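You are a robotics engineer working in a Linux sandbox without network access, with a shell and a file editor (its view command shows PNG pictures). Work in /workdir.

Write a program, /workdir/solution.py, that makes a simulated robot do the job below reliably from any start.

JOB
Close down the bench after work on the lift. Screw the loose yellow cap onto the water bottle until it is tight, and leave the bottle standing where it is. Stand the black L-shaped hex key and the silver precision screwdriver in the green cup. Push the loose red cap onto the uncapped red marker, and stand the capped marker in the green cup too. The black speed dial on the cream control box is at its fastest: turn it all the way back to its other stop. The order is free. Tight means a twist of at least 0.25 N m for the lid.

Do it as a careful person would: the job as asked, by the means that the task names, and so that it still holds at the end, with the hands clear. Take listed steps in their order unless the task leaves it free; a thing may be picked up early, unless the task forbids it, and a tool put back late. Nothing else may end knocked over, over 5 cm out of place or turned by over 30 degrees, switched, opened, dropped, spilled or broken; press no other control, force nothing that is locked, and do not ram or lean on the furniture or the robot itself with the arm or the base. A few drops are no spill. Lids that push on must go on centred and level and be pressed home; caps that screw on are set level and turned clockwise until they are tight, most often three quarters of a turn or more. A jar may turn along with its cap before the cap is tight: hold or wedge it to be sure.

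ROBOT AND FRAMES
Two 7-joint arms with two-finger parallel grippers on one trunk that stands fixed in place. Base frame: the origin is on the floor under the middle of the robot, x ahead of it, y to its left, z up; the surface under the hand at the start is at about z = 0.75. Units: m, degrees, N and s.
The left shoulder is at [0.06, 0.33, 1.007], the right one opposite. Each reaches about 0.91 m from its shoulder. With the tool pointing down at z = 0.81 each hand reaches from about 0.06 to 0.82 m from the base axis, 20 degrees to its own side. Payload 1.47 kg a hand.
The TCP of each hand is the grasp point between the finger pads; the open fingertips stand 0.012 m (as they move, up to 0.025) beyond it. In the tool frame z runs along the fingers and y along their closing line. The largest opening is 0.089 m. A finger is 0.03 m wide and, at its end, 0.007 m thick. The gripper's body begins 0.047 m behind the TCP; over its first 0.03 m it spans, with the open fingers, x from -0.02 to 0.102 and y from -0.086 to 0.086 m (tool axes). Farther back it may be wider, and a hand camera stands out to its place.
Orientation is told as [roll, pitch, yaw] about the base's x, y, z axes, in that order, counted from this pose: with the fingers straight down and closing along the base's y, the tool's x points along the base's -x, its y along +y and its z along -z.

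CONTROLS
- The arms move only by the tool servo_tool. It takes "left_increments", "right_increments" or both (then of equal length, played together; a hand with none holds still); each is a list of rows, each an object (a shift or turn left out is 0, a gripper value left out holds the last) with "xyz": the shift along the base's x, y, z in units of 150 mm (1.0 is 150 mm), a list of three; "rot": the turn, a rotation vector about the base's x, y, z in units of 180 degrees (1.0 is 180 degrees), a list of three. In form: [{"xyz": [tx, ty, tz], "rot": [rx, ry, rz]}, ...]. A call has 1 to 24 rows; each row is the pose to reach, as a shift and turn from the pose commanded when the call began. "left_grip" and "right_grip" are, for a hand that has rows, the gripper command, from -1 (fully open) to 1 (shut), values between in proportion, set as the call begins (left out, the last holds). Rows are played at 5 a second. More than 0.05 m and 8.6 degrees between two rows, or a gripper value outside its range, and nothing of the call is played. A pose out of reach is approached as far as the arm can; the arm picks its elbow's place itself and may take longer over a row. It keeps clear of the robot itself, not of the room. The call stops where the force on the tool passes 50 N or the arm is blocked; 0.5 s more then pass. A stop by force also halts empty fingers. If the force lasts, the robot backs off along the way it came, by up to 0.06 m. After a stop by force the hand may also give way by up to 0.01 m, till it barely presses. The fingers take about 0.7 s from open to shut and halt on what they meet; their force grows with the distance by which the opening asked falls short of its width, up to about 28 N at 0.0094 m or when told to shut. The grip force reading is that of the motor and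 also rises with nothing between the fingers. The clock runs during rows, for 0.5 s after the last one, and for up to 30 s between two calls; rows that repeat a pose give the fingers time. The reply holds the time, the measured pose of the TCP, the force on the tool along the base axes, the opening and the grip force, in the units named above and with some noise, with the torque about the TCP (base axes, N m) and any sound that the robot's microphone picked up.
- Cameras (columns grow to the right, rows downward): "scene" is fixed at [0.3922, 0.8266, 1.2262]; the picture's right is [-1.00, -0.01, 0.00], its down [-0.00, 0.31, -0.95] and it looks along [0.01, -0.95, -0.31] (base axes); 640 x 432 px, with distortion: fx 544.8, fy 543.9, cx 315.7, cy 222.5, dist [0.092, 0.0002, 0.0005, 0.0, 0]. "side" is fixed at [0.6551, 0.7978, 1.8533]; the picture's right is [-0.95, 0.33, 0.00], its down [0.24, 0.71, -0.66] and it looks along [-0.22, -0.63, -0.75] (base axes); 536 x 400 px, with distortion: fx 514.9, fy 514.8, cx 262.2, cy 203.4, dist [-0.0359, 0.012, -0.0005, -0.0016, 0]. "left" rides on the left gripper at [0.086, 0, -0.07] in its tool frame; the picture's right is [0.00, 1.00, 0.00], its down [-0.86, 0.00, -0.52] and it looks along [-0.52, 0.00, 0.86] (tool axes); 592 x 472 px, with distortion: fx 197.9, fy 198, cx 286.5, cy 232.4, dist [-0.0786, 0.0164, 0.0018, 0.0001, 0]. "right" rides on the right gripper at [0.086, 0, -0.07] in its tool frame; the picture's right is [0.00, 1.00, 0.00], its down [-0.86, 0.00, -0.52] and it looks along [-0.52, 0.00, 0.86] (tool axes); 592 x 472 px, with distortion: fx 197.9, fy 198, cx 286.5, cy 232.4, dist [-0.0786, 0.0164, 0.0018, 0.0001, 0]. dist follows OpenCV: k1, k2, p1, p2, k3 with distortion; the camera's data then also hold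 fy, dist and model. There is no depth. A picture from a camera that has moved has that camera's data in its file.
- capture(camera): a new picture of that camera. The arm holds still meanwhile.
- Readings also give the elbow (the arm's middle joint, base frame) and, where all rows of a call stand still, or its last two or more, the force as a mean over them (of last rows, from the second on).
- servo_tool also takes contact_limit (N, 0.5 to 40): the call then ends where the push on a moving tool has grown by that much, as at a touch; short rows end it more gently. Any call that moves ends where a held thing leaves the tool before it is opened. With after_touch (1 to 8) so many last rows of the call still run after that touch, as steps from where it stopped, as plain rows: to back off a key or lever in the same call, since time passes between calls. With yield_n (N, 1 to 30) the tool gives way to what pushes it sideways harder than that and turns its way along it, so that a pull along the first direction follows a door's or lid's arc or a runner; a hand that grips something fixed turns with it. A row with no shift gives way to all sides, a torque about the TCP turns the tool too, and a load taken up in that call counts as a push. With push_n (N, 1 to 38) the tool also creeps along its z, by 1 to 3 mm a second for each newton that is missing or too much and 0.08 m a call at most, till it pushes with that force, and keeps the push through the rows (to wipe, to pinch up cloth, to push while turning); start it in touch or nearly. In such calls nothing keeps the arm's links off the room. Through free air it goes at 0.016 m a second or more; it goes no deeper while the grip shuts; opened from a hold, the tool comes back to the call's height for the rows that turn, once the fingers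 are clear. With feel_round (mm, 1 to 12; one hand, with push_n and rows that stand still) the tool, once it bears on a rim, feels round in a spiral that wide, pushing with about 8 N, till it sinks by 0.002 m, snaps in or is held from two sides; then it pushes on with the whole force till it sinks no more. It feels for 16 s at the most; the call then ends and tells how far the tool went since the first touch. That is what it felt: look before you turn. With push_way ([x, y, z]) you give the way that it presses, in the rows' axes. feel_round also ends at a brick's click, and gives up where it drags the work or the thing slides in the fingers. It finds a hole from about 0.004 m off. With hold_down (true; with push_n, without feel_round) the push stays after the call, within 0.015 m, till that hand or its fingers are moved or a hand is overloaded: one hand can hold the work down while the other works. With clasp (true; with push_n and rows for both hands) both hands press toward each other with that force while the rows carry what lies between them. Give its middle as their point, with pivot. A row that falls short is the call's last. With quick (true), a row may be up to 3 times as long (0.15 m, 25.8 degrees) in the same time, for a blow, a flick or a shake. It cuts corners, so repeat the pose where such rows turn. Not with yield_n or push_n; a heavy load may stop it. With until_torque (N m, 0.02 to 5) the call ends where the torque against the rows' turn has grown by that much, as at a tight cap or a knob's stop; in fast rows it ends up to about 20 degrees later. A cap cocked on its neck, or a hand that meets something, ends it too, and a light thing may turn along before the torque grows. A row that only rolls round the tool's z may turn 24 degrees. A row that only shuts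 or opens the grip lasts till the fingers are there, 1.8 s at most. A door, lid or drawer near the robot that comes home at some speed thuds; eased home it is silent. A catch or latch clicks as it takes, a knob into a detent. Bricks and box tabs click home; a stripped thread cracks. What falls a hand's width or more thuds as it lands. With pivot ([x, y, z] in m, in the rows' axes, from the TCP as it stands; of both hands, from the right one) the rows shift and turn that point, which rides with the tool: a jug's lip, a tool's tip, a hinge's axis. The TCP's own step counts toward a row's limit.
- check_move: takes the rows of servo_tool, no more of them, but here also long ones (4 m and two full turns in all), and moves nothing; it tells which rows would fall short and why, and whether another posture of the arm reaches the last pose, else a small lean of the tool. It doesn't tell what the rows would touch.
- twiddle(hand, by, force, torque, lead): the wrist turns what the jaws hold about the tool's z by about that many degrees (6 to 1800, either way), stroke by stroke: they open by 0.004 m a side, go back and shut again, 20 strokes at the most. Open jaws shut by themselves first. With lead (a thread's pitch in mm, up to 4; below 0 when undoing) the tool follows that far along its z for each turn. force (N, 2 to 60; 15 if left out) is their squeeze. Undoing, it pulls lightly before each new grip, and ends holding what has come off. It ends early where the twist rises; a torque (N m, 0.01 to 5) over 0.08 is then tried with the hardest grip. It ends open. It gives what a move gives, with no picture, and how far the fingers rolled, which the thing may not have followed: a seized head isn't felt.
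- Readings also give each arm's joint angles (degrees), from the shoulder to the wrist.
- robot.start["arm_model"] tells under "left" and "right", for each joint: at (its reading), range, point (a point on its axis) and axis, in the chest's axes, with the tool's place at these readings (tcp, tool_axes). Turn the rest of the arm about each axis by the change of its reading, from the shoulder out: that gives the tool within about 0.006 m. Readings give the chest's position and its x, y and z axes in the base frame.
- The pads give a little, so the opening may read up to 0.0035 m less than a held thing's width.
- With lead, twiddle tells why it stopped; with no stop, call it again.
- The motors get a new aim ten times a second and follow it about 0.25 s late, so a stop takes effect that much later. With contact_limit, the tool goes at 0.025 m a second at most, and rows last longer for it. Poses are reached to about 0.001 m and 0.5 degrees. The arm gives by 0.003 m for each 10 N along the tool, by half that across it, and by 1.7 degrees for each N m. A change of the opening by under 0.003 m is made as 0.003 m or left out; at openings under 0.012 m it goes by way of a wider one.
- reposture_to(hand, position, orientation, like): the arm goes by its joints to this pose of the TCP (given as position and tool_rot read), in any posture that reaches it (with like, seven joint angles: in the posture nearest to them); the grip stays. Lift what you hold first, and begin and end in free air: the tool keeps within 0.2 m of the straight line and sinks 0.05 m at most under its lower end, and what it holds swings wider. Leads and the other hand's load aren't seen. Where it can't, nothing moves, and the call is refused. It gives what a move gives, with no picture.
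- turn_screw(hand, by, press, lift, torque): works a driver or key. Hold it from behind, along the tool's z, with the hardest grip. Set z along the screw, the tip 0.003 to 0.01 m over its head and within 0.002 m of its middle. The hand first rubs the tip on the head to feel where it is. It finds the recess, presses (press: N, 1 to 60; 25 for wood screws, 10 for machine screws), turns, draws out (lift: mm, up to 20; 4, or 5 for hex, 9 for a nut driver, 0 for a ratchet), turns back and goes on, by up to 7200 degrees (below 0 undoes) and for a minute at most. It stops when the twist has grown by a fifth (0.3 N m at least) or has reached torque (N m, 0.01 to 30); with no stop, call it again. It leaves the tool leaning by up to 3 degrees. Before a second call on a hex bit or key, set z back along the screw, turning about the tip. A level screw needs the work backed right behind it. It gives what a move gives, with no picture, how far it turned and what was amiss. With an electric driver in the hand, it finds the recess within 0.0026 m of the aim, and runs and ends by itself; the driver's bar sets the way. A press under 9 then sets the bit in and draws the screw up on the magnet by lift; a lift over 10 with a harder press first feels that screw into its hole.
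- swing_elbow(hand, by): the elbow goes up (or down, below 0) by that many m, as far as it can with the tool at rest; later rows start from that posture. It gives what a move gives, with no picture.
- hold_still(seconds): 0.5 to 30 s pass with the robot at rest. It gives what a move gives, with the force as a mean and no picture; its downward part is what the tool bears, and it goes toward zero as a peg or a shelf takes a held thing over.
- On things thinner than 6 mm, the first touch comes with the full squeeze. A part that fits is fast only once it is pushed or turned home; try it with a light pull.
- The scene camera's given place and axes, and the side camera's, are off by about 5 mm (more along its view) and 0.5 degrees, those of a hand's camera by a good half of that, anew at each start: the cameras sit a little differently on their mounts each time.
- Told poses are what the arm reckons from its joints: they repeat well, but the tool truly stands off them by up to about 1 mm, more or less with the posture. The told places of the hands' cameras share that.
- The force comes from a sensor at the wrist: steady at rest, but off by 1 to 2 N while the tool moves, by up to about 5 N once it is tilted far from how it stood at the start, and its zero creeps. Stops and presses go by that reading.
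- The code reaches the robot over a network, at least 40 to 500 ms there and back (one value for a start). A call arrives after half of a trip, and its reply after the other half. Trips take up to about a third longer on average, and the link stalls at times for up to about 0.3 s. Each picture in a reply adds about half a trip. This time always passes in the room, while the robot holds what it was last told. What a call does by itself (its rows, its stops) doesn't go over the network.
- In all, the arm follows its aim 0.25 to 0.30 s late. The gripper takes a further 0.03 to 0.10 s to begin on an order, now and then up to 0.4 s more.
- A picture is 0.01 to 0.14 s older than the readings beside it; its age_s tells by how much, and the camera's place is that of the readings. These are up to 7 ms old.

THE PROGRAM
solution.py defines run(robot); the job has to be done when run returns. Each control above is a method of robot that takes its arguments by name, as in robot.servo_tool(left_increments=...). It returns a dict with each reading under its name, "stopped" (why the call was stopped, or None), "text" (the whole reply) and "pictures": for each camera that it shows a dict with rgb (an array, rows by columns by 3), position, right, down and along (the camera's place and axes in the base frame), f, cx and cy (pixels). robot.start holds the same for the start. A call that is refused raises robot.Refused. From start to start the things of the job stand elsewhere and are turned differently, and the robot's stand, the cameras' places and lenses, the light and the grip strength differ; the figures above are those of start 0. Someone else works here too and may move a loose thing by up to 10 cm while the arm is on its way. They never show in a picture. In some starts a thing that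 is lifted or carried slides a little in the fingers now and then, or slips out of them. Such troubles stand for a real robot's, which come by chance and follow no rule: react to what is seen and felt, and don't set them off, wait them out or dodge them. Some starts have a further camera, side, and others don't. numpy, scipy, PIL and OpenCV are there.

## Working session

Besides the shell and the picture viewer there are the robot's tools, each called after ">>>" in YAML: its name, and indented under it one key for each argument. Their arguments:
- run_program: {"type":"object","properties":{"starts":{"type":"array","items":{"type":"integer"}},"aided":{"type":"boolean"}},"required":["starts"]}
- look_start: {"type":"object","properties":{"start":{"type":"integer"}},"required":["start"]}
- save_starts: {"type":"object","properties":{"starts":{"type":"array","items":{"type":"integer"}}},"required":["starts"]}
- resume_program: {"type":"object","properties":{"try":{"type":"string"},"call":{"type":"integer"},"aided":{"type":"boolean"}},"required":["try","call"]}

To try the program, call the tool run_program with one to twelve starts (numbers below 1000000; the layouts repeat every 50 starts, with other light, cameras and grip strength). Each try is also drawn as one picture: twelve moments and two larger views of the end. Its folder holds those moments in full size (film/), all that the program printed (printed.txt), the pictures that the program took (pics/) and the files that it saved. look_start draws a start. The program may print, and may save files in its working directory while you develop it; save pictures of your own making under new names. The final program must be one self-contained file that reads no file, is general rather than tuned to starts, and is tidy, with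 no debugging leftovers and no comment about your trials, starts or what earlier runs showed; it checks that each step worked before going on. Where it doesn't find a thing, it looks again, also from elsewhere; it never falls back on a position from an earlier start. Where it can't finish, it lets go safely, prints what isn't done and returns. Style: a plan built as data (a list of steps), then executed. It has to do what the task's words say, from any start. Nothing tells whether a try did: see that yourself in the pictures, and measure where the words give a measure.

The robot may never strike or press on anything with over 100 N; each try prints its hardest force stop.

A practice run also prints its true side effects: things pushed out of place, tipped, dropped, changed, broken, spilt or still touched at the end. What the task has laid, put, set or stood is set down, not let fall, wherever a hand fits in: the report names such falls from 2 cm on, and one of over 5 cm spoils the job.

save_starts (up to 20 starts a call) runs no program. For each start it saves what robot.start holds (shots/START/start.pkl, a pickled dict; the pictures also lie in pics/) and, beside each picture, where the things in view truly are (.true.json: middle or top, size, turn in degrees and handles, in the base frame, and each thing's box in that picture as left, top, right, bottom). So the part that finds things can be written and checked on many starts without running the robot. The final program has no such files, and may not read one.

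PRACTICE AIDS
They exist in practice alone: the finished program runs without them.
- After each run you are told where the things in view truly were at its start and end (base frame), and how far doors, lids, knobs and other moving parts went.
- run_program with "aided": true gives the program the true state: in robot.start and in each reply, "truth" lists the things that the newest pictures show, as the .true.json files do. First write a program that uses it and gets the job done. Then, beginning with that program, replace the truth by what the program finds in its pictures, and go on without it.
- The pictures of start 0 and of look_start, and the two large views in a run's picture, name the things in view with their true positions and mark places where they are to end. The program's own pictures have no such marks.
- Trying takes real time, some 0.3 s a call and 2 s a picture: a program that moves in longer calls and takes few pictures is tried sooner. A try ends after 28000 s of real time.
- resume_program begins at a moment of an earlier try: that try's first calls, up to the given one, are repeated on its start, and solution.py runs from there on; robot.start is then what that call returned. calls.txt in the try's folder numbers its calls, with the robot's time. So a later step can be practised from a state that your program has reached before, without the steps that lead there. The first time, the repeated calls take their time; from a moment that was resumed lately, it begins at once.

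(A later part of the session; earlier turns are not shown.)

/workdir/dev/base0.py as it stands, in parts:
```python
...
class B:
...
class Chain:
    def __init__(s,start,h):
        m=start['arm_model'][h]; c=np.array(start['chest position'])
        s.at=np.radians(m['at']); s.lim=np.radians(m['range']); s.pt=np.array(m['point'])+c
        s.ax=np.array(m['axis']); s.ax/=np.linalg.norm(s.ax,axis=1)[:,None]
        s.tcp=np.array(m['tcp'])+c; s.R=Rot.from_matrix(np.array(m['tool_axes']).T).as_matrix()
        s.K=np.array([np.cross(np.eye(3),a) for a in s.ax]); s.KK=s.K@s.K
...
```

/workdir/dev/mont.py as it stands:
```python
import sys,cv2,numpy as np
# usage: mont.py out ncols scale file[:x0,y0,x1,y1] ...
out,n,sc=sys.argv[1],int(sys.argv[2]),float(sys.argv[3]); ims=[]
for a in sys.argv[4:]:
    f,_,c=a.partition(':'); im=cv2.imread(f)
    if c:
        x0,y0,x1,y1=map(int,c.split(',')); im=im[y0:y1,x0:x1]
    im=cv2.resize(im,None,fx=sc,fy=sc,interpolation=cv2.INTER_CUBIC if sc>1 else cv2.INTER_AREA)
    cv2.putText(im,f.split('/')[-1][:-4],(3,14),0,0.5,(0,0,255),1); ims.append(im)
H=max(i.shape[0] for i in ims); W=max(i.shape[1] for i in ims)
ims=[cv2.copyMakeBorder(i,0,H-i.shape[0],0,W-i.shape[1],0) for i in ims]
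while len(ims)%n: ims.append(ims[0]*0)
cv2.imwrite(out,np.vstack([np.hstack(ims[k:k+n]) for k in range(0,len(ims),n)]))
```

View /workdir/dev/m.png

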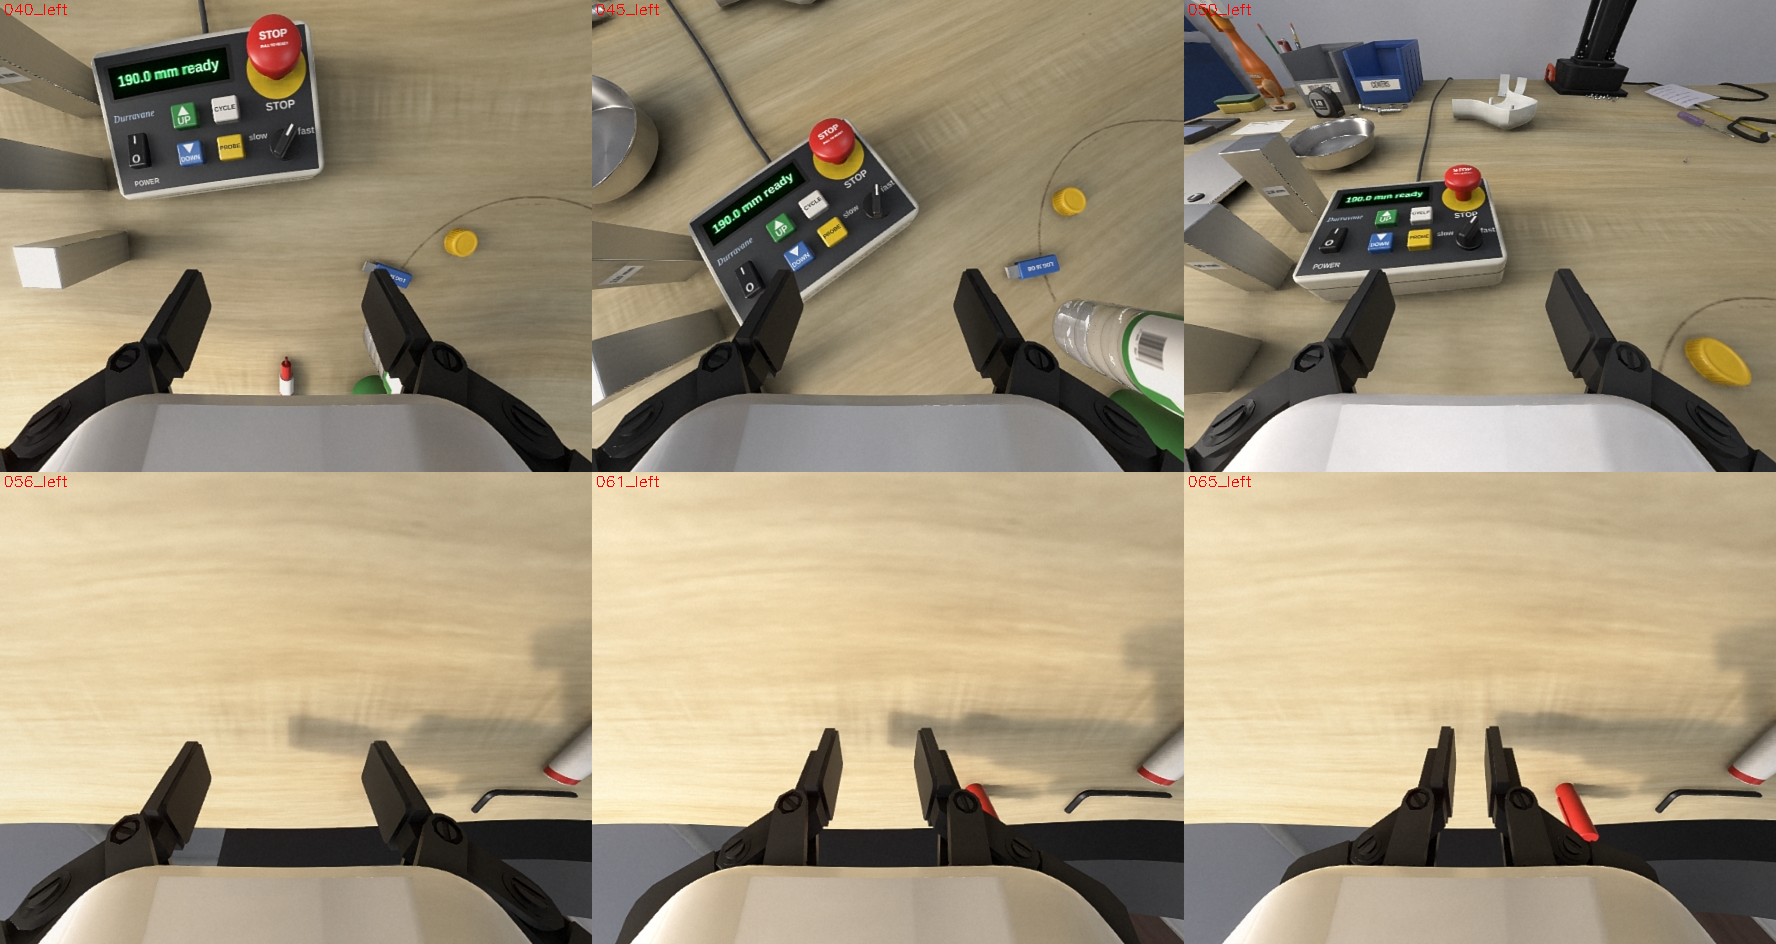

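```bash
cd /workdir; mkdir -p src; cat > src/a_geometry.py <<'E'
"""Closes down the bench: caps the bottle and the marker, fills the cup, turns the dial back."""
import itertools
from dataclasses import dataclass

import cv2
import numpy as np
from scipy import ndimage
from scipy.optimize import least_squares
from scipy.spatial import cKDTree
from scipy.spatial.transform import Rotation

HANDS = ("left", "right")
OTHER = {"left": "right", "right": "left"}
SIDE = {"left": 1.0, "right": -1.0}
X, Y, Z = np.eye(3)
TABLE = 0.75
FULL_OPEN = 0.089


class Trouble(Exception):
    """A step did not work; the plan may try it again."""


# ---------------------------------------------------------------- poses (4 x 4, often stacked)

def unit(v):
    v = np.asarray(v, float)
    return v / np.maximum(np.linalg.norm(v, axis=-1, keepdims=True), 1e-12)


def heading(degrees):
    a = np.radians(degrees)
    return np.stack([np.cos(a), np.sin(a), np.zeros_like(a)], -1)


def bearing(v):
    return np.degrees(np.arctan2(v[..., 1], v[..., 0]))


def pose(position=(0.0, 0.0, 0.0), rotation=np.eye(3)):
    position, rotation = np.asarray(position, float), np.asarray(rotation, float)
    T = np.zeros(np.broadcast_shapes(position.shape[:-1], rotation.shape[:-2]) + (4, 4))
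    T[..., :3, :3], T[..., :3, 3], T[..., 3, 3] = rotation, position, 1.0
    return T


def turn(axis, degrees):
    vector = np.radians(np.asarray(degrees, float))[..., None] * np.asarray(axis, float)
    return pose(rotation=Rotation.from_rotvec(vector).as_matrix())


def frame(origin, z, x):
    """The pose at origin with its z axis along z and its x axis as near to x as can be."""
    z, x = np.broadcast_arrays(unit(z), np.asarray(x, float))
    y = unit(np.cross(z, x))
    return pose(origin, np.stack([np.cross(y, z), y, z], -1))


def shifted(T, by):
    return pose(by) @ T


def turned(T, point, axis, degrees):
    return pose(point) @ turn(axis, degrees) @ pose(-np.asarray(point)) @ T


def apply(T, points):
    return np.asarray(points, float) @ np.swapaxes(T[..., :3, :3], -1, -2) + T[..., None, :3, 3]


def at(T, point):
    return T[..., :3, :3] @ np.asarray(point, float) + T[..., :3, 3]


def difference(A, B):
    """The shift and the rotation vector that lead from pose A to pose B."""
    spin = B[..., :3, :3] @ np.swapaxes(A[..., :3, :3], -1, -2)
    return B[..., :3, 3] - A[..., :3, 3], Rotation.from_matrix(spin).as_rotvec()


def between(A, B, step=0.04, angle=7.5):
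    """Evenly spaced poses from A (left out) to B."""
    shift, spin = difference(A, B)
    n = int(max(1, np.ceil(np.linalg.norm(shift) / step), np.ceil(np.degrees(np.linalg.norm(spin)) / angle)))
    part = np.arange(1, n + 1)[:, None] / n
    return pose(A[:3, 3] + part * shift, Rotation.from_rotvec(part * spin).as_matrix() @ A[:3, :3])


FINGERS_DOWN = np.diag([-1.0, 1.0, -1.0])


def reading_to_pose(position, angles):
    return pose(position, Rotation.from_euler("xyz", angles, degrees=True).as_matrix() @ FINGERS_DOWN)


def pose_to_reading(T):
    angles = Rotation.from_matrix(T[:3, :3] @ FINGERS_DOWN).as_euler("xyz", degrees=True)
    return T[:3, 3].tolist(), angles.tolist()


def tool(position, camera_side, lean=0.0):
    """A tool pose with its camera toward that bearing and its fingers leaning that far toward it."""
    return pose(position) @ turn(Z, camera_side) @ turn(Y, -np.asarray(lean, float)) @ frame([0, 0, 0], -Z, X)


# ---------------------------------------------------------------- the robot's shape and reach

def fingertip(opening):
    """How far the fingertips stand beyond the TCP; the linkage swings them out as it shuts."""
    return np.sqrt(0.055 ** 2 - (opening / 2 - 0.009) ** 2) - 0.0299


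def finger_corners(opening):
    return np.array([(x, s * (opening / 2 + y), fingertip(opening))
                     for x in (-0.015, 0.015) for s in (-1, 1) for y in (0.0, 0.007)])


def gripper_spheres(opening):
    """Spheres (x, y, z, radius) in the tool frame that fill the hand."""
    tip, half = fingertip(opening), opening / 2
    spheres = [(0.088, 0, -0.078, 0.022), (0.06, 0, -0.105, 0.013), (-0.048, 0, -0.105, 0.024),
               (0, 0, -0.069, 0.025), (0, 0, -0.165, 0.047), (0, 0, -0.205, 0.045), (0, 0, -0.247, 0.05)]
    for s in (-1, 1):
        for x in (-0.011, 0.0, 0.011):
            spheres += [(x, s * (half + 0.0035), tip - 0.004, 0.0045), (x, s * (half + 0.005), tip - 0.016, 0.006),
                        (x, s * (half + 0.006), tip - 0.03, 0.007)]
        spheres += [(0, s * (half + 0.006), tip - 0.046, 0.013), (0, s * (half + 0.029), tip - 0.063, 0.012),
                    (0, s * (half / 2 + 0.036), tip / 2 - 0.076, 0.012), (0, s * 0.03, -0.069, 0.025),
                    (0, s * 0.02, -0.095, 0.034), (0, s * 0.011, -0.127, 0.04)]
    return np.array(spheres)


def moved_spheres(T, spheres):
    centres = apply(T, spheres[:, :3])
    return np.concatenate([centres, np.broadcast_to(spheres[:, 3:], centres.shape[:-1] + (1,))], -1)


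class Arm:
    """Kinematics of one arm; joint vectors are in radians and come in stacks."""

    def __init__(self, start, hand):
        model = start["arm_model"][hand]
        chest = np.array(start["chest position"])
        self.zero = np.radians(model["at"])
        self.low, self.high = np.radians(model["range"]).T
        self.points = np.array(model["point"]) + chest
        self.axes = unit(model["axis"])
        self.cross = np.array([np.cross(np.eye(3), axis) for axis in self.axes])
        self.tcp = frame(np.array(model["tcp"]) + chest, model["tool_axes"][2], model["tool_axes"][0])
        self.shoulder = self.points[0]

    def forward(self, q):
        """The tool poses, and a point on and the direction of each joint's axis."""
        R, t = np.broadcast_to(np.eye(3), (len(q), 3, 3)), np.zeros((len(q), 3))
        points, axes = [], []
        for j, K in enumerate(self.cross):
            points.append(R @ self.points[j] + t)
            axes.append(R @ self.axes[j])
            angle = (q[:, j] - self.zero[j])[:, None, None]
            R = R @ (np.eye(3) + np.sin(angle) * K + (1 - np.cos(angle)) * (K @ K))
            t = points[-1] - R @ self.points[j]
        return pose(t, R) @ self.tcp, np.stack(points, 1), np.stack(axes, 1)

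    def approach(self, q, goals, rounds):
        """Least-norm steps toward the goals, as the servo takes them; also gives what is left."""
        for k in range(rounds + 1):
            T, points, axes = self.forward(q)
            shift, spin = difference(T, goals)
            error = np.hstack([shift, 0.3 * spin])
            if k < rounds:
                J = np.concatenate([np.cross(axes, T[:, None, :3, 3] - points), 0.3 * axes], 2)
                gram = np.swapaxes(J, 1, 2) @ J + 2e-4 * np.eye(6)
                step = (J @ np.linalg.solve(gram, error[..., None]))[..., 0]
                q = q + step * np.minimum(1.0, 0.35 / np.maximum(np.abs(step).max(1, keepdims=True), 1e-9))
        return q, np.linalg.norm(error, axis=1)

    def solve(self, goals):
        """Elbow-up postures for the goals, and how comfortable they are (below zero: not usable)."""
        wrist = goals[:, :3, 3] - 0.25 * goals[:, :3, 2] - self.shoulder
        q = np.tile(np.radians([0.0, 0, 0, 110, 0, 70, 0]), (len(goals), 1))
        q[:, 0] = np.arctan2(wrist[:, 1], wrist[:, 0]) * self.axes[0, 2]
        for _ in range(3):
            T, _, axes = self.forward(q)
            x, want = T[:, :3, 0], goals[:, :3, 0]
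            q[:, 6] += np.arctan2(np.sum(np.cross(x, want) * axes[:, 6], 1), np.sum(x * want, 1))
            q, error = self.approach(q, goals, 6)
        q[:, 6] = (q[:, 6] + np.pi) % (2 * np.pi) - np.pi
        return q, np.where(error < 0.001, self.comfort(q), -1.0)

    def comfort(self, q):
        """The least angle left to a joint's end, a stretched elbow or a straight wrist."""
        room = np.minimum(q - self.low, self.high - q).min(-1) - np.radians(5)
        return np.minimum(room, np.minimum(q[..., 3] - np.radians(32), q[..., 5] - np.radians(8)))

    def follow(self, q, path):
        """The postures that the servo passes along a path from q, or None if it would not get through."""
        postures, q = [], q[None]
        for goal in path:
            q, error = self.approach(q, goal[None], 3)
            if error[0] > 0.002 or np.minimum(q - self.low, self.high - q).min() < np.radians(3):
                return None
            postures.append(q[0])
        return np.array(postures)

    def link_spheres(self, q):
        """Spheres round the forearm and the upper arm."""
        _, points, _ = self.forward(q)
        shoulder, elbow, wrist = points[:, 1], points[:, 3], points[:, 5]
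        centres = [wrist + (elbow - wrist) * part for part in np.linspace(0, 1, 7)]
        centres += [elbow + (shoulder - elbow) * part for part in (0.25, 0.5, 0.75)]
        radii = np.array([0.055, 0.06, 0.065, 0.07, 0.07, 0.07, 0.07, 0.07, 0.07, 0.07])
        return np.concatenate([np.stack(centres, 1), np.broadcast_to(radii[:, None], (len(q), len(radii), 1))], -1)
E
cat > dev/t1.py <<'E'
exec(open('src/a_geometry.py').read())
import pickle,time
s=pickle.load(open('shots/0/start.pkl','rb')); A=Arm(s,'left')
def tl(p,yaw,t): return tool(p,yaw+180,t)
q=np.radians([50.9, -29.0, -16.1, 112.6, -7.7, 95.4, -144.0]); T=A.forward(q[None])[0][0]
P=[.42,.2,1.1];Q=[.45,.15,1.08]
for G in [tl(P,y,0) for y in(60,120,180,240,300,180)]+[tl([.6,.3,1],180,0),tl([.35,.35,.95],180,0),tl(P,180,0)]+[tl(Q,y,t) for y,t in((180,45),(180,80),(135,80),(90,80))]:
    t=time.time(); qs=A.follow(q,between(T,G))
    if qs is None: print('fail');break
    q=qs[-1];T=G;qq,c=A.solve(G[None]);print(np.degrees(q).round(1),'%.2f'%(time.time()-t),np.degrees(qq[0]).round(),c.round(2))
print([round(fingertip(w),4) for w in(0.0887,0.0448,0.018,0)])
E
python3 dev/t1.py
```

```text
[ 38.  -18.9 -14.8 113.5  -4.8  84.9 -95.6] 0.02 [  20.  -18.    0.  114.    0.   85. -100.] [1.09]
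[ 29.5 -18.3  -7.9 113.5  -2.5  84.7 -37.8] 0.02 [ 20. -18.   0. 114.   0.  85. -40.] [1.09]
[ 21.2 -18.1  -1.1 113.5  -0.4  84.6  20.2] 0.02 [ 20. -18.   0. 114.   0.  85.  20.] [1.09]
[ 13.  -18.2   5.6 113.5   1.8  84.7  78.1] 0.02 [ 20. -18.  -0. 114.  -0.  85.  80.] [1.09]
[  4.6 -18.7  12.4 113.5   4.   84.8 136. ] 0.02 [ 20. -18.  -0. 114.  -0.  85. 140.] [0.53]
[ 21.3 -18.1  -1.2 113.5  -0.4  84.6  20.2] 0.03 [ 20. -18.   0. 114.   0.  85.  20.] [1.09]
[ 13.3  12.9 -11.4  95.7   2.7  71.7   1.3] 0.01 [ 3. 13.  0. 96. -0. 72.  3.] [1.11]
[  9.7 -36.3 -12.2 151.1  -7.9  64.7   3.3] 0.01 [ -4. -35.   0. 151.   0.  64.  -4.] [0.43]
[ 18.1 -18.1   1.4 113.5   0.4  84.6  19.4] 0.01 [ 20. -18.   0. 114.   0.  85.  20.] [1.09]
[ 11.1 -38.   17.9 148.3 -19.4  29.4  43. ] 0.01 [ 29. -36.   2. 147. -38.  35.  56.] [0.47]
[-32.1 -68.2  55.3 167.4 -28.8 -21.4  76.1] 0.01 [  16.  -40.   17.  157. -112.   28.  132.] [0.33]
[-67.4 -22.6  57.1 157.6 -59.6 -77.3  40.1] 0.01 [  41.  -42.  -20.  156.  124.   19. -142.] [0.2]
[ -55.1   33.5   55.8  112.3 -121.8  -69.2   54. ] 0.01 [  -6.   -8.   -3.  134.   76.   91. -127.] [0.74]
[np.float64(0.0122), np.float64(0.0234), np.float64(0.0251), np.float64(0.0244)]
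```

```bash
cd /workdir; cat > dev/rig0.py <<'E'
import pickle
class Rig:
    def __init__(self, robot):
        self.robot, self.state = robot, dict(robot.start); self.n=0
        self.arms = {h: Arm(robot.start, h) for h in HANDS}
    def call(self, name, **kw):
        reply = getattr(self.robot, name)(**kw); self.state.update(reply); self.reply=reply; self.n+=1
        return reply
    def pose(self, h): return reading_to_pose(self.state[h+'_position'], self.state[h+'_tool_rot'])
    def joints(self, h): return np.radians(self.state[h+'_joint angles'])
    def play(self, h, path, width=None, **options):
        if width is not None: options[h+'_grip']=float(np.clip(1-2*width/FULL_OPEN,-1,1))
        base=self.pose(h)
        for k in range(0,len(path),24):
            shift,spin=difference(base,path[k:k+24])
            rows=[{'xyz':(a/0.15).tolist(),'rot':(b/np.pi).tolist()} for a,b in zip(shift,spin)]
            r=self.call('servo_tool',**{h+'_increments':rows},**options)
            if r['stopped']: return r['stopped']
            base=path[k:k+24][-1]
    def line(self,h,goal,width=None,step=0.04,angle=7.5,**o): return self.play(h,between(self.pose(h),goal,step,angle),width,**o)
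    def by(self,h,d,**o): return self.line(h,shifted(self.pose(h),d),**o)
    def grip(self,h,w): self.play(h,self.pose(h)[None],w)
    def repo(self,h,T):
        q,c=self.arms[h].solve(T[None]); p,o=pose_to_reading(T)
        try: self.call('reposture_to',hand=h,position=p,orientation=o,like=np.degrees(q[0]).tolist())
        except self.robot.Refused as e: print('refused',e)
        print('  want',np.degrees(q[0]).round(),c.round(2)); self.say(h,'repo')
    def say(self,h,tag=''):
        l=self.state; extra={k:v for k,v in self.reply.items() if not k.startswith(('left','right','chest')) and k not in('t','text','stopped','truth','pictures')}
        print('#%d'%self.n,tag,h[0],'t',l['t'],l[h+'_position'],l[h+'_tool_rot'],'F',l[h+'_ft_force'],'M',l[h+'_moment'],'op',l[h+'_opening'],l[h+'_grip_force'],'q',np.round(l[h+'_joint angles']).astype(int).tolist(),(l['stopped'] or '')[:150],extra or '')
    def cap(self,c,tag,names=()):
        r=self.call('capture',camera=c); pickle.dump(dict(self.state),open(tag+'.pkl','wb'))
        for t in r.get('truth',[]):
            if t['name'] in names: print('   ',t['name'],t['centre'],t.get('yaw'),t.get('tilt'),t.get('foot_top_z'),t.get('now',''))
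def low_grasp(c,side,lean,w,gap):
    T=tool([0,0,0],side,lean)
    a=at(T,[-0.015*np.clip(lean/15,-1,1),0,fingertip(w)])
    T=shifted(T,np.array([c[0]-a[0],c[1]-a[1],0]))
    return shifted(T,Z*(TABLE+gap-apply(T,finger_corners(w))[:,2].min()))
E
cat src/a_geometry.py dev/rig0.py - > solution.py <<'E'
def run(robot):
    r=Rig(robot); L,R='left','right'
    r.repo(R,tool([0.35,-0.4,1.1],30))
    u=heading(86-180); n=heading(86+90); elbow=np.array([0.342,0.097,0.7525])-0.045*u-0.0155*n
    K=frame(elbow,u,n)
    G=low_grasp(elbow+0.012*u,86-180,30,0.02,0.0)
    r.repo(L,shifted(G,0.25*Z)); r.line(L,shifted(G,0.04*Z),width=0.025); r.cap(L,'k0')
    r.line(L,shifted(G,0.004*Z)); r.by(L,-0.008*Z,contact_limit=2,step=0.002); r.say(L,'touch'); print(G[:3,3])
    r.by(L,0.0005*Z); r.say(L,'up'); r.grip(L,0); r.say(L,'grip'); hold=np.linalg.inv(r.pose(L))@K
    r.by(L,0.2*Z); r.say(L,'lift'); r.cap(L,'k1',['hex key'])
    cup=np.array([0.439,-0.018,0.757])
    d=heading(-100)
    Kc=frame(cup+0.092*Z,-Z,np.cross(d,Z)); P=Kc@np.linalg.inv(hold)
    if P[:3,2]@d<0: Kc=frame(cup+0.092*Z,-Z,-np.cross(d,Z)); P=Kc@np.linalg.inv(hold)
    r.line(L,shifted(P,0.13*Z)); r.say(L,'over'); r.cap(L,'k2',['hex key']); r.cap('scene','k2s')
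    r.line(L,shifted(P,0.03*Z)); r.by(L,-0.04*Z,contact_limit=1.5,step=0.004); r.say(L,'down'); print(P[:3,3]); r.cap('side','k3',['hex key','plastic cup'])
    r.grip(L,0.02); r.by(L,0.1*Z); r.cap(L,'k4',['hex key','plastic cup'])
    r.by(L,0.15*Z)
    # marker
    r.repo(L,tool([0.37,0.261,1.05],90))
    C=frame([0.37,0.261,0.75],Z,X); G=tool([0.37,0.261,0.796-0.024+fingertip(0.018)],90)
    r.line(L,shifted(G,0.04*Z),width=0.04); r.line(L,G); r.cap(L,'c0'); r.grip(L,0); r.say(L,'capgrip'); hc=np.linalg.inv(r.pose(L))@C
    r.line(L,tool([0.40,0.38,1.0],90)); r.cap(L,'c1',['marker cap'])
    M=frame([0.39,0.1,0.759],X,Z); G=low_grasp([0.39+0.025,0.1],0,0,0.018,0.002)
    r.repo(R,shifted(G,0.3*Z)); r.line(R,shifted(G,0.04*Z),width=0.035); r.line(R,G); r.grip(R,0); r.say(R,'mgrip'); hm=np.linalg.inv(r.pose(R))@M
    r.by(R,0.25*Z)
    m=unit([0,1,1]); Mw=frame(np.array([0.42,0.08,1.0]),m,[0,-1,1])
    r.line(R,Mw@np.linalg.inv(hm)); r.say(R,'present'); r.cap(R,'m1',['permanent marker'])
    TL=frame(at(Mw,[0,0,0.125])+m*hc[2,3],-m,X)
    r.line(L,shifted(TL,0.06*m)); r.line(L,TL); r.say(L,'aligned'); print(TL[:3,3]); r.cap(R,'m2',['permanent marker','marker cap']); r.cap(L,'m3'); r.cap('side','m4')
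    for k in range(4):
        r.by(L,-0.05*m if k==0 else -0.012*m,contact_limit=[3,8,8,8][k],step=0.003); r.say(L,'push'); r.say(R)
        print('depth',(TL[:3,3]-r.pose(L)[:3,3])@m)
    r.cap(R,'m5',['permanent marker','marker cap'])
    r.grip(R,0.04); r.say(L); r.by(R,-0.06*r.pose(R)[:3,2]); r.cap(R,'m6',['permanent marker','marker cap'])
E
```

```text
(no output)
```

>>> run_program:
  starts: [0]
  aided: true

```text
start 0: the program ran to its end; ended at 65 s after 47 calls; force stops 0; side effects: marker/cap is still touched; picture: runs/005_start0/film.png
truly, at the start (base frame, m): water bottle middle [0.534, -0.026, 0.856], turned 8.0 degrees; hex key middle [0.342, 0.097, 0.752], turned 86.0 degrees; plastic cup middle [0.439, -0.018, 0.8], turned 14.0 degrees; permanent marker middle [0.449, 0.1, 0.759], turned -90.0 degrees; precision screwdriver middle [0.409, -0.152, 0.759], turned -161.0 degrees; speed dial middle [0.742, 0.097, 0.804], turned to 70.0 degrees (shut 0.0, open 70.0); marker cap middle [0.37, 0.261, 0.773], turned -90.0 degrees; usb stick middle [0.614, -0.017, 0.754], turned -20.0 degrees; lid middle [0.65, -0.1, 0.756], turned -90.0 degrees
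truly, at the end (base frame, m): water bottle middle [0.534, -0.026, 0.856], turned 8.0 degrees; hex key middle [0.448, -0.019, 0.8], turned -140.0 degrees; plastic cup middle [0.439, -0.015, 0.8], turned 14.0 degrees; permanent marker middle [0.495, 0.051, 0.759], turned -116.0 degrees; precision screwdriver middle [0.409, -0.152, 0.759], turned -161.0 degrees; speed dial middle [0.742, 0.097, 0.804], turned to 70.0 degrees (shut 0.0, open 70.0); marker cap middle [0.42, 0.123, 1.044], turned -180.0 degrees; usb stick middle [0.614, -0.017, 0.754], turned -20.0 degrees; short test block middle [0.65, 0.3, 0.787], turned -93.0 degrees; down button middle [0.738, 0.173, 0.798], slid to -0.0 (shut 0.0, open 0.003); lid middle [0.65, -0.1, 0.756], turned -90.0 degrees; probe button middle [0.741, 0.14, 0.798], slid to -0.0 (shut 0.0, open 0.003); power switch middle [0.742, 0.218, 0.798], turned to 20.0 degrees (shut 0.0, open 20.0); up button middle [0.766, 0.176, 0.798], slid to -0.0 (shut 0.0, open 0.003); cycle button middle [0.77, 0.143, 0.798], slid to -0.0 (shut 0.0, open 0.003); middle test block middle [0.73, 0.315, 0.795], turned -88.0 degrees
truly, parts that move: speed dial turns from 0 (shut) to 70 (open) degrees: 70 at the start, 70 to 70 on the way, 70 at the end; ctrl key slides from 0 (shut) to 2 (open) mm: -0 at the start, -0 to -0 on the way, -0 at the end; shift key slides from 0 (shut) to 2 (open) mm: -0 at the start, -0 to -0 on the way, -0 at the end; caps key slides from 0 (shut) to 2 (open) mm: -0 at the start, -0 to -0 on the way, -0 at the end; fn key slides from 0 (shut) to 2 (open) mm: -0 at the start, -0 to -0 on the way, -0 at the end; tab key slides from 0 (shut) to 2 (open) mm: -0 at the start, -0 to -0 on the way, -0 at the end; backtick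 key slides from 0 (shut) to 2 (open) mm: -0 at the start, -0 to -0 on the way, -0 at the end; esc key slides from 0 (shut) to 2 (open) mm: -0 at the start, -0 to -0 on the way, -0 at the end
F [-0.3, 0.0, 0.2] M [0.01, -0.05, 0.0] op 0.0887 0.0 q [49, 17, 2, 78, -1, 86, 51]  
#31 mgrip r t 41.8 [0.4148, 0.0996, 0.7758] [-0.2, -0.1, -180.0] F [-0.4, -0.2, 0.2] M [0.03, -0.06, 0.01] op 0.0 22.5 q [50, 31, 1, 108, 0, 41, 51]  
#33 present r t 47.5 [0.4201, 0.0862, 1.0298] [0.1, 44.9, -89.9] F [0.3, -0.3, -0.1] M [-0.02, 0.07, 0.06] op 0.0 23.0 q [44, -4, -4, 123, 54, 42, -86]  
    permanent marker [0.495, 0.051, 0.759] -116.0 90 [0.747, 0.772] 
#36 aligned l t 52.2 [0.4199, 0.2023, 1.1215] [45.5, 0.2, -179.9] F [-0.1, 0.2, -0.2] M [-0.02, -0.03, 0.02] op 0.0177 27.7 q [43, -31, -38, 126, 27, 74, 2]  
[0.42       0.20169426 1.12169426]
    permanent marker [0.495, 0.051, 0.759] -116.0 90 [0.747, 0.772] 
    marker cap [0.42, 0.184, 1.105] -180.0 46 [1.082, 1.128] 
#40 push l t 56.9 [0.4201, 0.1662, 1.0858] [45.4, 0.1, -179.9] F [-0.1, -0.1, -0.3] M [-0.01, -0.02, 0.0] op 0.0177 28.3 q [44, -30, -35, 132, 30, 66, 1]  
#40  r t 56.9 [0.4201, 0.0858, 1.0299] [0.1, 44.9, -90.1] F [0.1, 0.0, -0.2] M [-0.02, 0.04, 0.03] op 0.0 22.7 q [44, -4, -4, 123, 54, 42, -86]  
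depth 0.050479307226895635
#41 push l t 58.5 [0.42, 0.1583, 1.0777] [45.4, 0.1, -179.9] F [0.0, 0.4, -0.1] M [-0.05, -0.03, 0.0] op 0.0177 27.8 q [45, -29, -35, 133, 31, 64, 0]  
#41  r t 58.5 [0.4201, 0.0858, 1.0299] [0.1, 44.9, -90.1] F [0.1, 0.0, 0.0] M [-0.04, 0.04, 0.02] op 0.0 22.7 q [44, -4, -4, 123, 54, 42, -86]  
depth 0.06179301572588038
#42 push l t 60.2 [0.4198, 0.1494, 1.0684] [45.4, 0.1, -179.9] F [-0.1, 0.4, -0.3] M [-0.06, -0.03, 0.0] op 0.0177 28.4 q [47, -29, -35, 134, 32, 62, 0]  
#42  r t 60.2 [0.4201, 0.0858, 1.0299] [0.1, 44.9, -90.1] F [0.3, -0.2, -0.1] M [0.0, 0.05, 0.04] op 0.0 22.5 q [44, -4, -4, 123, 54, 42, -86]  
depth 0.0746623591434756
#43 push l t 61.9 [0.4202, 0.1414, 1.0612] [45.4, 0.1, -179.9] F [0.0, 1.2, 0.4] M [-0.02, -0.03, 0.02] op 0.0177 27.9 q [47, -28, -35, 135, 33, 60, 0]  
#43  r t 61.9 [0.4203, 0.0857, 1.0293] [0.0, 44.8, -90.1] F [0.2, -1.1, -0.1] M [-0.02, 0.05, 0.05] op 0.0 21.6 q [44, -4, -4, 123, 54, 42, -86]  
depth 0.0854103822175112
    permanent marker [0.495, 0.051, 0.759] -116.0 90 [0.747, 0.772] 
    marker cap [0.42, 0.124, 1.044] -180.0 45 [1.022, 1.067] 
#45  l t 63.3 [0.4199, 0.141, 1.0608] [45.4, 0.1, -179.9] F [-0.1, 0.3, 0.0] M [-0.03, -0.03, 0.01] op 0.0177 27.5 q [47, -28, -35, 135, 33, 60, 0]  
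    permanent marker [0.495, 0.051, 0.759] -116.0 90 [0.747, 0.772] 
    marker cap [0.42, 0.123, 1.044] -180.0 46 [1.022, 1.067]
```

```bash
cd /workdir; D=runs/005_start0; head -27 $D/printed.txt | cut -c1-260; python3 dev/mont.py dev/m.png 4 0.8 $(ls $D/pics/*.png | grep -v 000_ | head -8)
```

```text
  want [-14. -34.  -0. 126.  -0.  88. -44.] [0.87]
#1 repo r t 2.8 [0.3499, -0.4, 1.1003] [0.0, 0.1, -150.1] F [-0.3, 0.0, 0.0] M [0.0, -0.05, 0.01] op 0.0887 0.0 q [-12, -34, -1, 126, 0, 88, -43]  
  want [ 18. -31.  -1. 141.  32.  66. -89.] [0.62]
#2 repo l t 4.8 [0.3601, 0.1284, 1.0294] [0.3, 30.0, 86.3] F [-0.3, 0.1, 0.0] M [-0.02, -0.05, 0.02] op 0.0887 0.1 q [18, -31, -1, 140, 32, 66, -88]  
#6 touch l t 9.2 [0.3605, 0.1285, 0.779] [-0.3, 30.2, 85.7] F [-0.1, 0.4, 0.4] M [-0.01, -0.04, 0.02] op 0.0249 0.1 q [28, 2, -3, 154, 68, 30, -131] stopped in row 4 (left hand): the force on the tool changed by as much as was asked; the commanded pose now lie
[0.35973317 0.12839455 0.77922936]
#7 up l t 10.1 [0.3603, 0.1285, 0.779] [-0.3, 30.2, 85.7] F [-0.1, 0.0, 0.1] M [0.0, -0.05, 0.02] op 0.0249 0.1 q [28, 2, -3, 154, 68, 30, -131]  
#8 grip l t 11.1 [0.3603, 0.1285, 0.7791] [-0.3, 30.2, 85.7] F [-0.2, 0.0, 0.2] M [-0.01, -0.03, 0.02] op 0.0065 27.5 q [28, 2, -3, 154, 68, 30, -131]  
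#9 lift l t 13.0 [0.359, 0.1294, 0.9795] [-0.3, 30.2, 85.8] F [0.0, -0.1, -0.1] M [0.03, -0.03, 0.01] op 0.0065 26.7 q [21, -29, -2, 147, 34, 58, -93]  
    hex key [0.342, 0.098, 0.953] 85.0 0 [0.95, 0.956] 
#11 over l t 18.6 [0.4442, 0.0069, 0.9674] [0.5, -59.8, -100.5] F [-0.2, 0.0, -0.4] M [0.0, -0.03, 0.04] op 0.0065 27.5 q [17, 3, 2, 128, 71, 64, 55]  
    hex key [0.454, -0.023, 0.936] 159.0 90 [0.888, 0.983] 
#15 down l t 21.6 [0.4432, 0.0091, 0.8608] [0.3, -59.8, -100.6] F [0.0, 0.0, 0.1] M [0.0, -0.02, 0.01] op 0.0065 27.4 q [16, 16, 3, 129, 78, 60, 40] stopped in row 4 (left hand): the force on the tool changed by as much as was asked; the commanded pose now lie
[0.44306943 0.0082928  0.83669981]
    hex key [0.453, -0.021, 0.829] 150.0 90 [0.781, 0.877] 
    plastic cup [0.439, -0.015, 0.801] 14.0 2 [0.749, 0.852] 
    hex key [0.448, -0.019, 0.8] -140.0 68 [0.753, 0.847] 
    plastic cup [0.439, -0.015, 0.8] 14.0 0 [0.75, 0.85] 
  want [ 13. -32.  -0. 132.  -0.  79. 103.] [0.76]
#21 repo l t 27.9 [0.3698, 0.261, 1.0501] [0.1, -0.1, -90.1] F [-0.6, -0.4, 0.3] M [0.06, -0.08, 0.01] op 0.0199 0.1 q [12, -32, 0, 132, 0, 79, 102]  
#25 capgrip l t 32.5 [0.371, 0.2616, 0.7971] [-0.1, 0.0, -90.0] F [0.1, 0.0, 0.1] M [0.0, 0.0, 0.0] op 0.0177 27.4 q [10, -9, 2, 159, 1, 30, 102]  
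    marker cap [0.4, 0.379, 0.976] -90.0 0 [0.953, 0.999] 
  want [50. 17.  0. 78. -0. 86. 50.] [0.8]
#28 repo r t 37.4 [0.4143, 0.1003, 1.077] [0.2, 0.1, -179.9] F [-0.3, 0.0, 0.2] M [0.01, -0.05, 0.0] op 0.0887 0.0 q [49, 17, 2, 78, -1, 86, 51]  
#31 mgrip r t 41.8 [0.4148, 0.0996, 0.7758] [-0.2, -0.1, -180.0] F [-0.4, -0.2, 0.2] M [0.03, -0.06, 0.01] op 0.0 22.5 q [50, 31, 1, 108, 0, 41, 51]  
#33 present r t 47.5 [0.4201, 0.0862, 1.0298] [0.1, 44.9, -89.9] F [0.3, -0.3, -0.1] M [-0.02, 0.07, 0.06] op 0.0 23.0 q [44, -4, -4, 123, 54, 42, -86]  
    permanent marker [0.495, 0.051, 0.759] -116.0 90 [0.747, 0.772] 
```

View /workdir/dev/m.png

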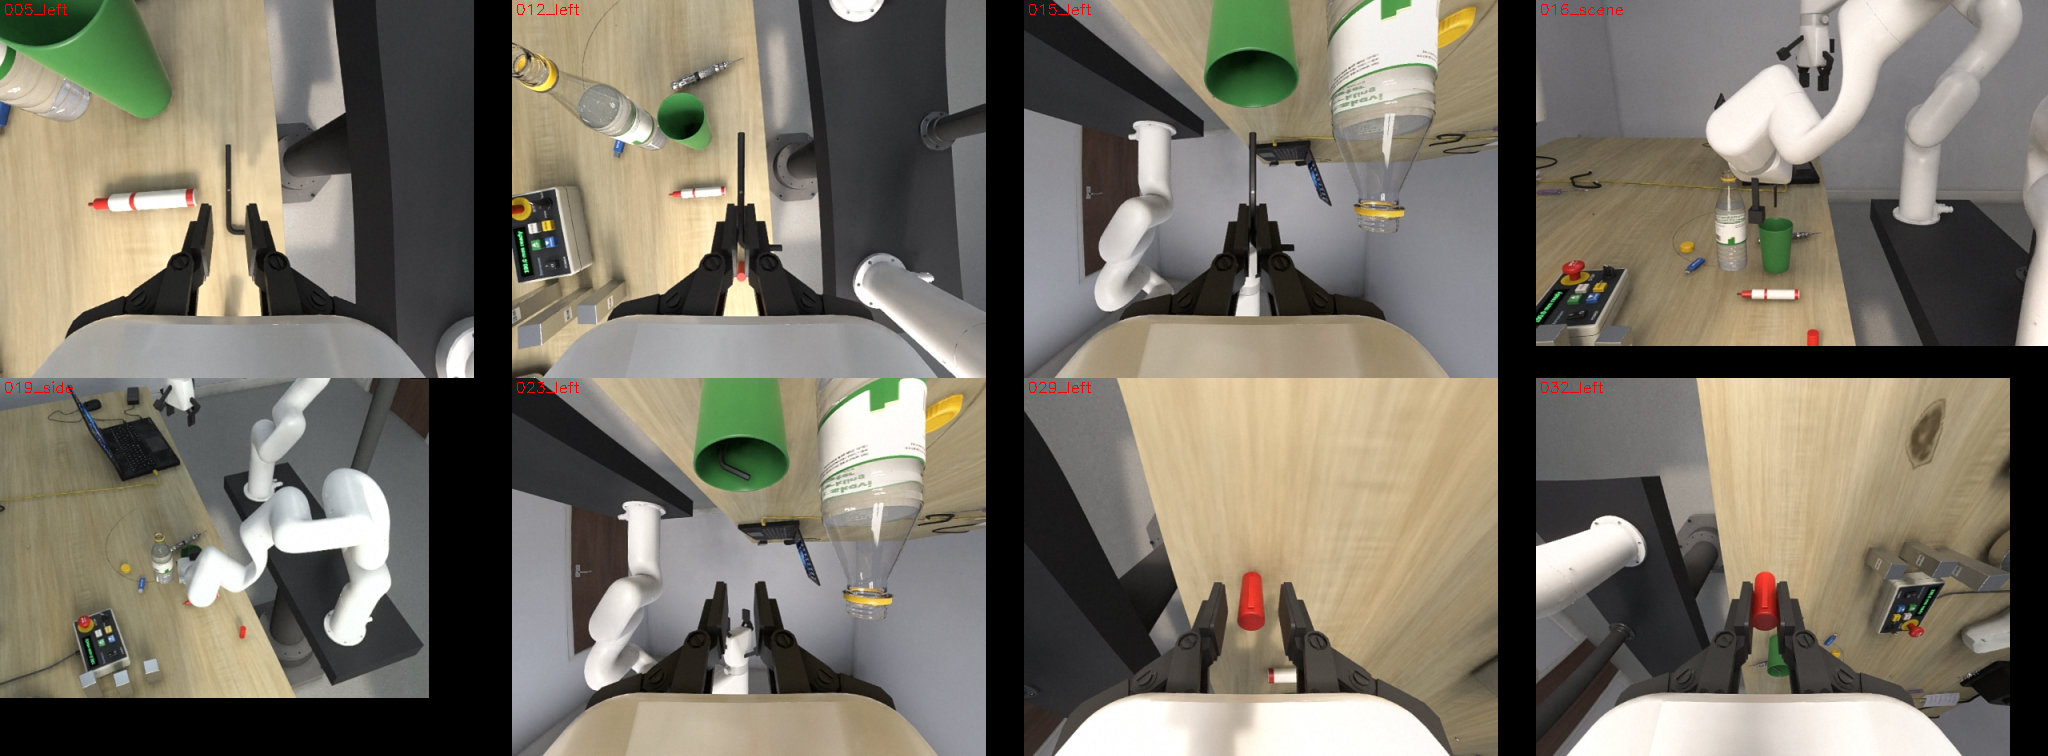

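```bash
cd /workdir; cat src/a_geometry.py dev/rig0.py - > solution.py <<'E'
def run(robot):
    r=Rig(robot); L,R='left','right'
    print(list(robot.start))
    r.call('hold_still',seconds=0.5)
    hc=np.linalg.inv(tool([0.371,0.2616,0.7971],90))@frame([0.37,0.261,0.75],Z,X)
    r.by(R,-0.2*Z,width=0.04); r.cap(R,'m0',['permanent marker'])
    t={t['name']:t for t in r.reply['truth']}['permanent marker']
    u=heading(t['yaw']+90); c=np.array(t['centre'])-0.059*u
    M=frame(c,u,Z); G=low_grasp(c+0.02*u,t['yaw']+90,0,0.018,0.002)
    r.line(R,shifted(G,0.1*Z)); r.line(R,shifted(G,0.02*Z)); r.line(R,G,contact_limit=3); r.cap(R,'m00'); r.grip(R,0); r.say(R,'mgrip'); hm=np.linalg.inv(r.pose(R))@M
    hm[1,3]=0
    r.by(R,0.25*Z)
    m=unit([0,1,1]); Mw=frame(np.array([0.42,0.08,1.0]),m,[0,-1,1])
    r.line(R,Mw@np.linalg.inv(hm)); r.say(R,'present'); r.cap(R,'m1',['permanent marker'])
    TL=frame(at(Mw,[0,0,0.125])+m*hc[2,3],-m,X)
    r.line(L,shifted(TL,0.06*m)); r.line(L,TL); r.say(L,'aligned'); print(TL[:3,3]); r.cap(R,'m2',['permanent marker','marker cap']); r.cap(L,'m3')
    for k in range(3):
        r.by(L,-0.05*m if k==0 else -0.008*m,contact_limit=[3,12,12,8][k],step=0.003); r.say(L,'push'); r.say(R)
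        print('depth',(TL[:3,3]-r.pose(L)[:3,3])@m)
    r.cap(R,'m5',['permanent marker','marker cap'])
    r.grip(R,0.04); r.say(L); r.by(R,-0.06*r.pose(R)[:3,2]); r.cap(R,'m6',['permanent marker','marker cap'])
    print(r.state['text'])
E
sed -n 26,29p runs/005_start0/calls.txt
```

```text
26 34.3 s servo_tool
27 34.4 s capture
28 37.4 s reposture_to
29 39.4 s servo_tool
```

>>> resume_program:
  try: "005_start0"
  call: 28
  aided: true

```text
start 0: the program ran to its end; ended at 65 s after 22 calls; force stops 0; side effects: marker/cap is still touched; picture: runs/006_start0/film.png
truly, at the start (base frame, m): water bottle middle [0.534, -0.026, 0.856], turned 8.0 degrees; hex key middle [0.342, 0.097, 0.752], turned 86.0 degrees; plastic cup middle [0.439, -0.018, 0.8], turned 14.0 degrees; permanent marker middle [0.449, 0.1, 0.759], turned -90.0 degrees; precision screwdriver middle [0.409, -0.152, 0.759], turned -161.0 degrees; speed dial middle [0.742, 0.097, 0.804], turned to 70.0 degrees (shut 0.0, open 70.0); marker cap middle [0.37, 0.261, 0.773], turned -90.0 degrees; usb stick middle [0.614, -0.017, 0.754], turned -20.0 degrees; lid middle [0.65, -0.1, 0.756], turned -90.0 degrees
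truly, at the end (base frame, m): water bottle middle [0.534, -0.026, 0.856], turned 8.0 degrees; hex key middle [0.448, -0.019, 0.8], turned -140.0 degrees; plastic cup middle [0.439, -0.015, 0.8], turned 14.0 degrees; permanent marker middle [0.495, 0.051, 0.759], turned -116.0 degrees; precision screwdriver middle [0.409, -0.152, 0.759], turned -161.0 degrees; speed dial middle [0.742, 0.097, 0.804], turned to 70.0 degrees (shut 0.0, open 70.0); marker cap middle [0.42, 0.137, 1.058], turned 180.0 degrees; usb stick middle [0.614, -0.017, 0.754], turned -20.0 degrees; short test block middle [0.65, 0.3, 0.787], turned -93.0 degrees; lid middle [0.65, -0.1, 0.756], turned -90.0 degrees; down button middle [0.738, 0.173, 0.798], slid to -0.0 (shut 0.0, open 0.003); probe button middle [0.741, 0.14, 0.798], slid to -0.0 (shut 0.0, open 0.003); power switch middle [0.742, 0.218, 0.798], turned to 20.0 degrees (shut 0.0, open 20.0); up button middle [0.766, 0.176, 0.798], slid to -0.0 (shut 0.0, open 0.003); cycle button middle [0.77, 0.143, 0.798], slid to -0.0 (shut 0.0, open 0.003); middle test block middle [0.73, 0.315, 0.795], turned -88.0 degrees
truly, parts that move: speed dial turns from 0 (shut) to 70 (open) degrees: 70 at the start, 70 to 70 on the way, 70 at the end; ctrl key slides from 0 (shut) to 2 (open) mm: -0 at the start, -0 to -0 on the way, -0 at the end; shift key slides from 0 (shut) to 2 (open) mm: -0 at the start, -0 to -0 on the way, -0 at the end; caps key slides from 0 (shut) to 2 (open) mm: -0 at the start, -0 to -0 on the way, -0 at the end; fn key slides from 0 (shut) to 2 (open) mm: -0 at the start, -0 to -0 on the way, -0 at the end; tab key slides from 0 (shut) to 2 (open) mm: -0 at the start, -0 to -0 on the way, -0 at the end; backtick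 key slides from 0 (shut) to 2 (open) mm: -0 at the start, -0 to -0 on the way, -0 at the end; esc key slides from 0 (shut) to 2 (open) mm: -0 at the start, -0 to -0 on the way, -0 at the end
sition', 'left_tool_rot', 'left_ft_force', 'left_moment', 'left_opening', 'left_grip_force', 'left_joint angles', 'left_elbow', 'right_position', 'right_tool_rot', 'right_ft_force', 'right_moment', 'right_opening', 'right_grip_force', 'right_joint angles', 'right_elbow', 'chest position', 'chest axes', 'truth', 'pictures', 'arm_model']
    permanent marker [0.449, 0.1, 0.759] -90.0 90 [0.748, 0.769] 
#8 mgrip r t 45.2 [0.4097, 0.0993, 0.7771] [-0.4, 0.2, 179.6] F [-0.3, -0.1, 0.2] M [0.01, -0.05, 0.01] op 0.0 21.0 q [50, 30, 1, 109, 0, 40, 51]  
#10 present r t 50.7 [0.4211, 0.0824, 1.0275] [-0.2, 45.2, -89.9] F [0.4, 0.0, -0.3] M [-0.02, 0.06, 0.07] op 0.0 20.7 q [45, -4, -6, 124, 54, 42, -87]  
    permanent marker [0.495, 0.051, 0.759] -116.0 90 [0.747, 0.772] 
#13 aligned l t 55.5 [0.4199, 0.2019, 1.1215] [44.9, -0.3, 179.8] F [0.2, 0.3, -0.3] M [-0.05, 0.0, -0.02] op 0.0177 27.5 q [43, -31, -38, 125, 27, 75, 2]  
[0.42       0.20169308 1.12169308]
    permanent marker [0.495, 0.051, 0.759] -116.0 90 [0.747, 0.772] 
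    marker cap [0.419, 0.184, 1.105] 180.0 45 [1.082, 1.127] 
#16 push l t 59.9 [0.4202, 0.166, 1.086] [44.9, -0.3, 179.8] F [0.2, 0.0, -0.3] M [-0.04, 0.0, -0.02] op 0.0177 27.8 q [46, -30, -36, 131, 30, 66, 1]  
#16  r t 59.9 [0.4207, 0.0823, 1.0277] [-0.2, 45.1, -90.1] F [0.2, -0.2, -0.1] M [0.0, 0.04, 0.05] op 0.0 20.8 q [45, -4, -6, 124, 54, 42, -87]  
depth 0.050477633635913816
#17 push l t 61.2 [0.4203, 0.1605, 1.0807] [44.8, -0.3, 179.8] F [0.1, 0.1, -0.3] M [-0.03, -0.01, -0.01] op 0.0177 27.9 q [46, -29, -36, 132, 30, 65, 1]  
#17  r t 61.2 [0.4207, 0.0823, 1.0277] [-0.2, 45.1, -90.1] F [0.2, -0.2, 0.0] M [-0.01, 0.05, 0.04] op 0.0 20.7 q [45, -4, -6, 124, 54, 42, -87]  
depth 0.058114386872728595
#18 push l t 62.5 [0.4193, 0.1547, 1.0749] [44.8, -0.4, 179.8] F [-0.2, -0.1, -0.1] M [0.01, -0.04, 0.02] op 0.0177 27.8 q [46, -29, -35, 133, 31, 64, 1]  
#18  r t 62.5 [0.4207, 0.0823, 1.0277] [-0.2, 45.1, -90.1] F [0.1, -0.2, 0.0] M [-0.02, 0.03, 0.04] op 0.0 20.5 q [45, -4, -6, 124, 54, 42, -87]  
depth 0.06631682553449257
    permanent marker [0.495, 0.051, 0.759] -116.0 90 [0.747, 0.772] 
    marker cap [0.42, 0.137, 1.058] 180.0 45 [1.035, 1.081] 
#20  l t 63.9 [0.4202, 0.1546, 1.0748] [44.9, -0.3, 179.8] F [-0.2, 0.1, -0.1] M [-0.01, -0.03, 0.03] op 0.0177 28.3 q [46, -29, -35, 133, 31, 64, 1]  
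    permanent marker [0.495, 0.051, 0.759] -116.0 90 [0.747, 0.772] 
    marker cap [0.42, 0.137, 1.058] 180.0 45 [1.035, 1.081] 
taken
```

```bash
cd /workdir; D=runs/006_start0; sed -n 27,40p $D/calls.txt | tr '\n' ';'; python3 dev/mont.py dev/m.png 2 0.8 $(ls $D/pics/*right.png | grep -v 000_ | head -2)
```

```text
27 34.4 s capture;28 37.4 s reposture_to;29 38.5 s hold_still;30 40.1 s servo_tool;31 40.2 s capture;32 41.2 s servo_tool;33 42.3 s servo_tool;34 43.8 s servo_tool;35 43.9 s capture;36 45.2 s servo_tool;37 47.3 s servo_tool;38 50.7 s servo_tool;39 50.8 s capture;40 54.4 s servo_tool;
```

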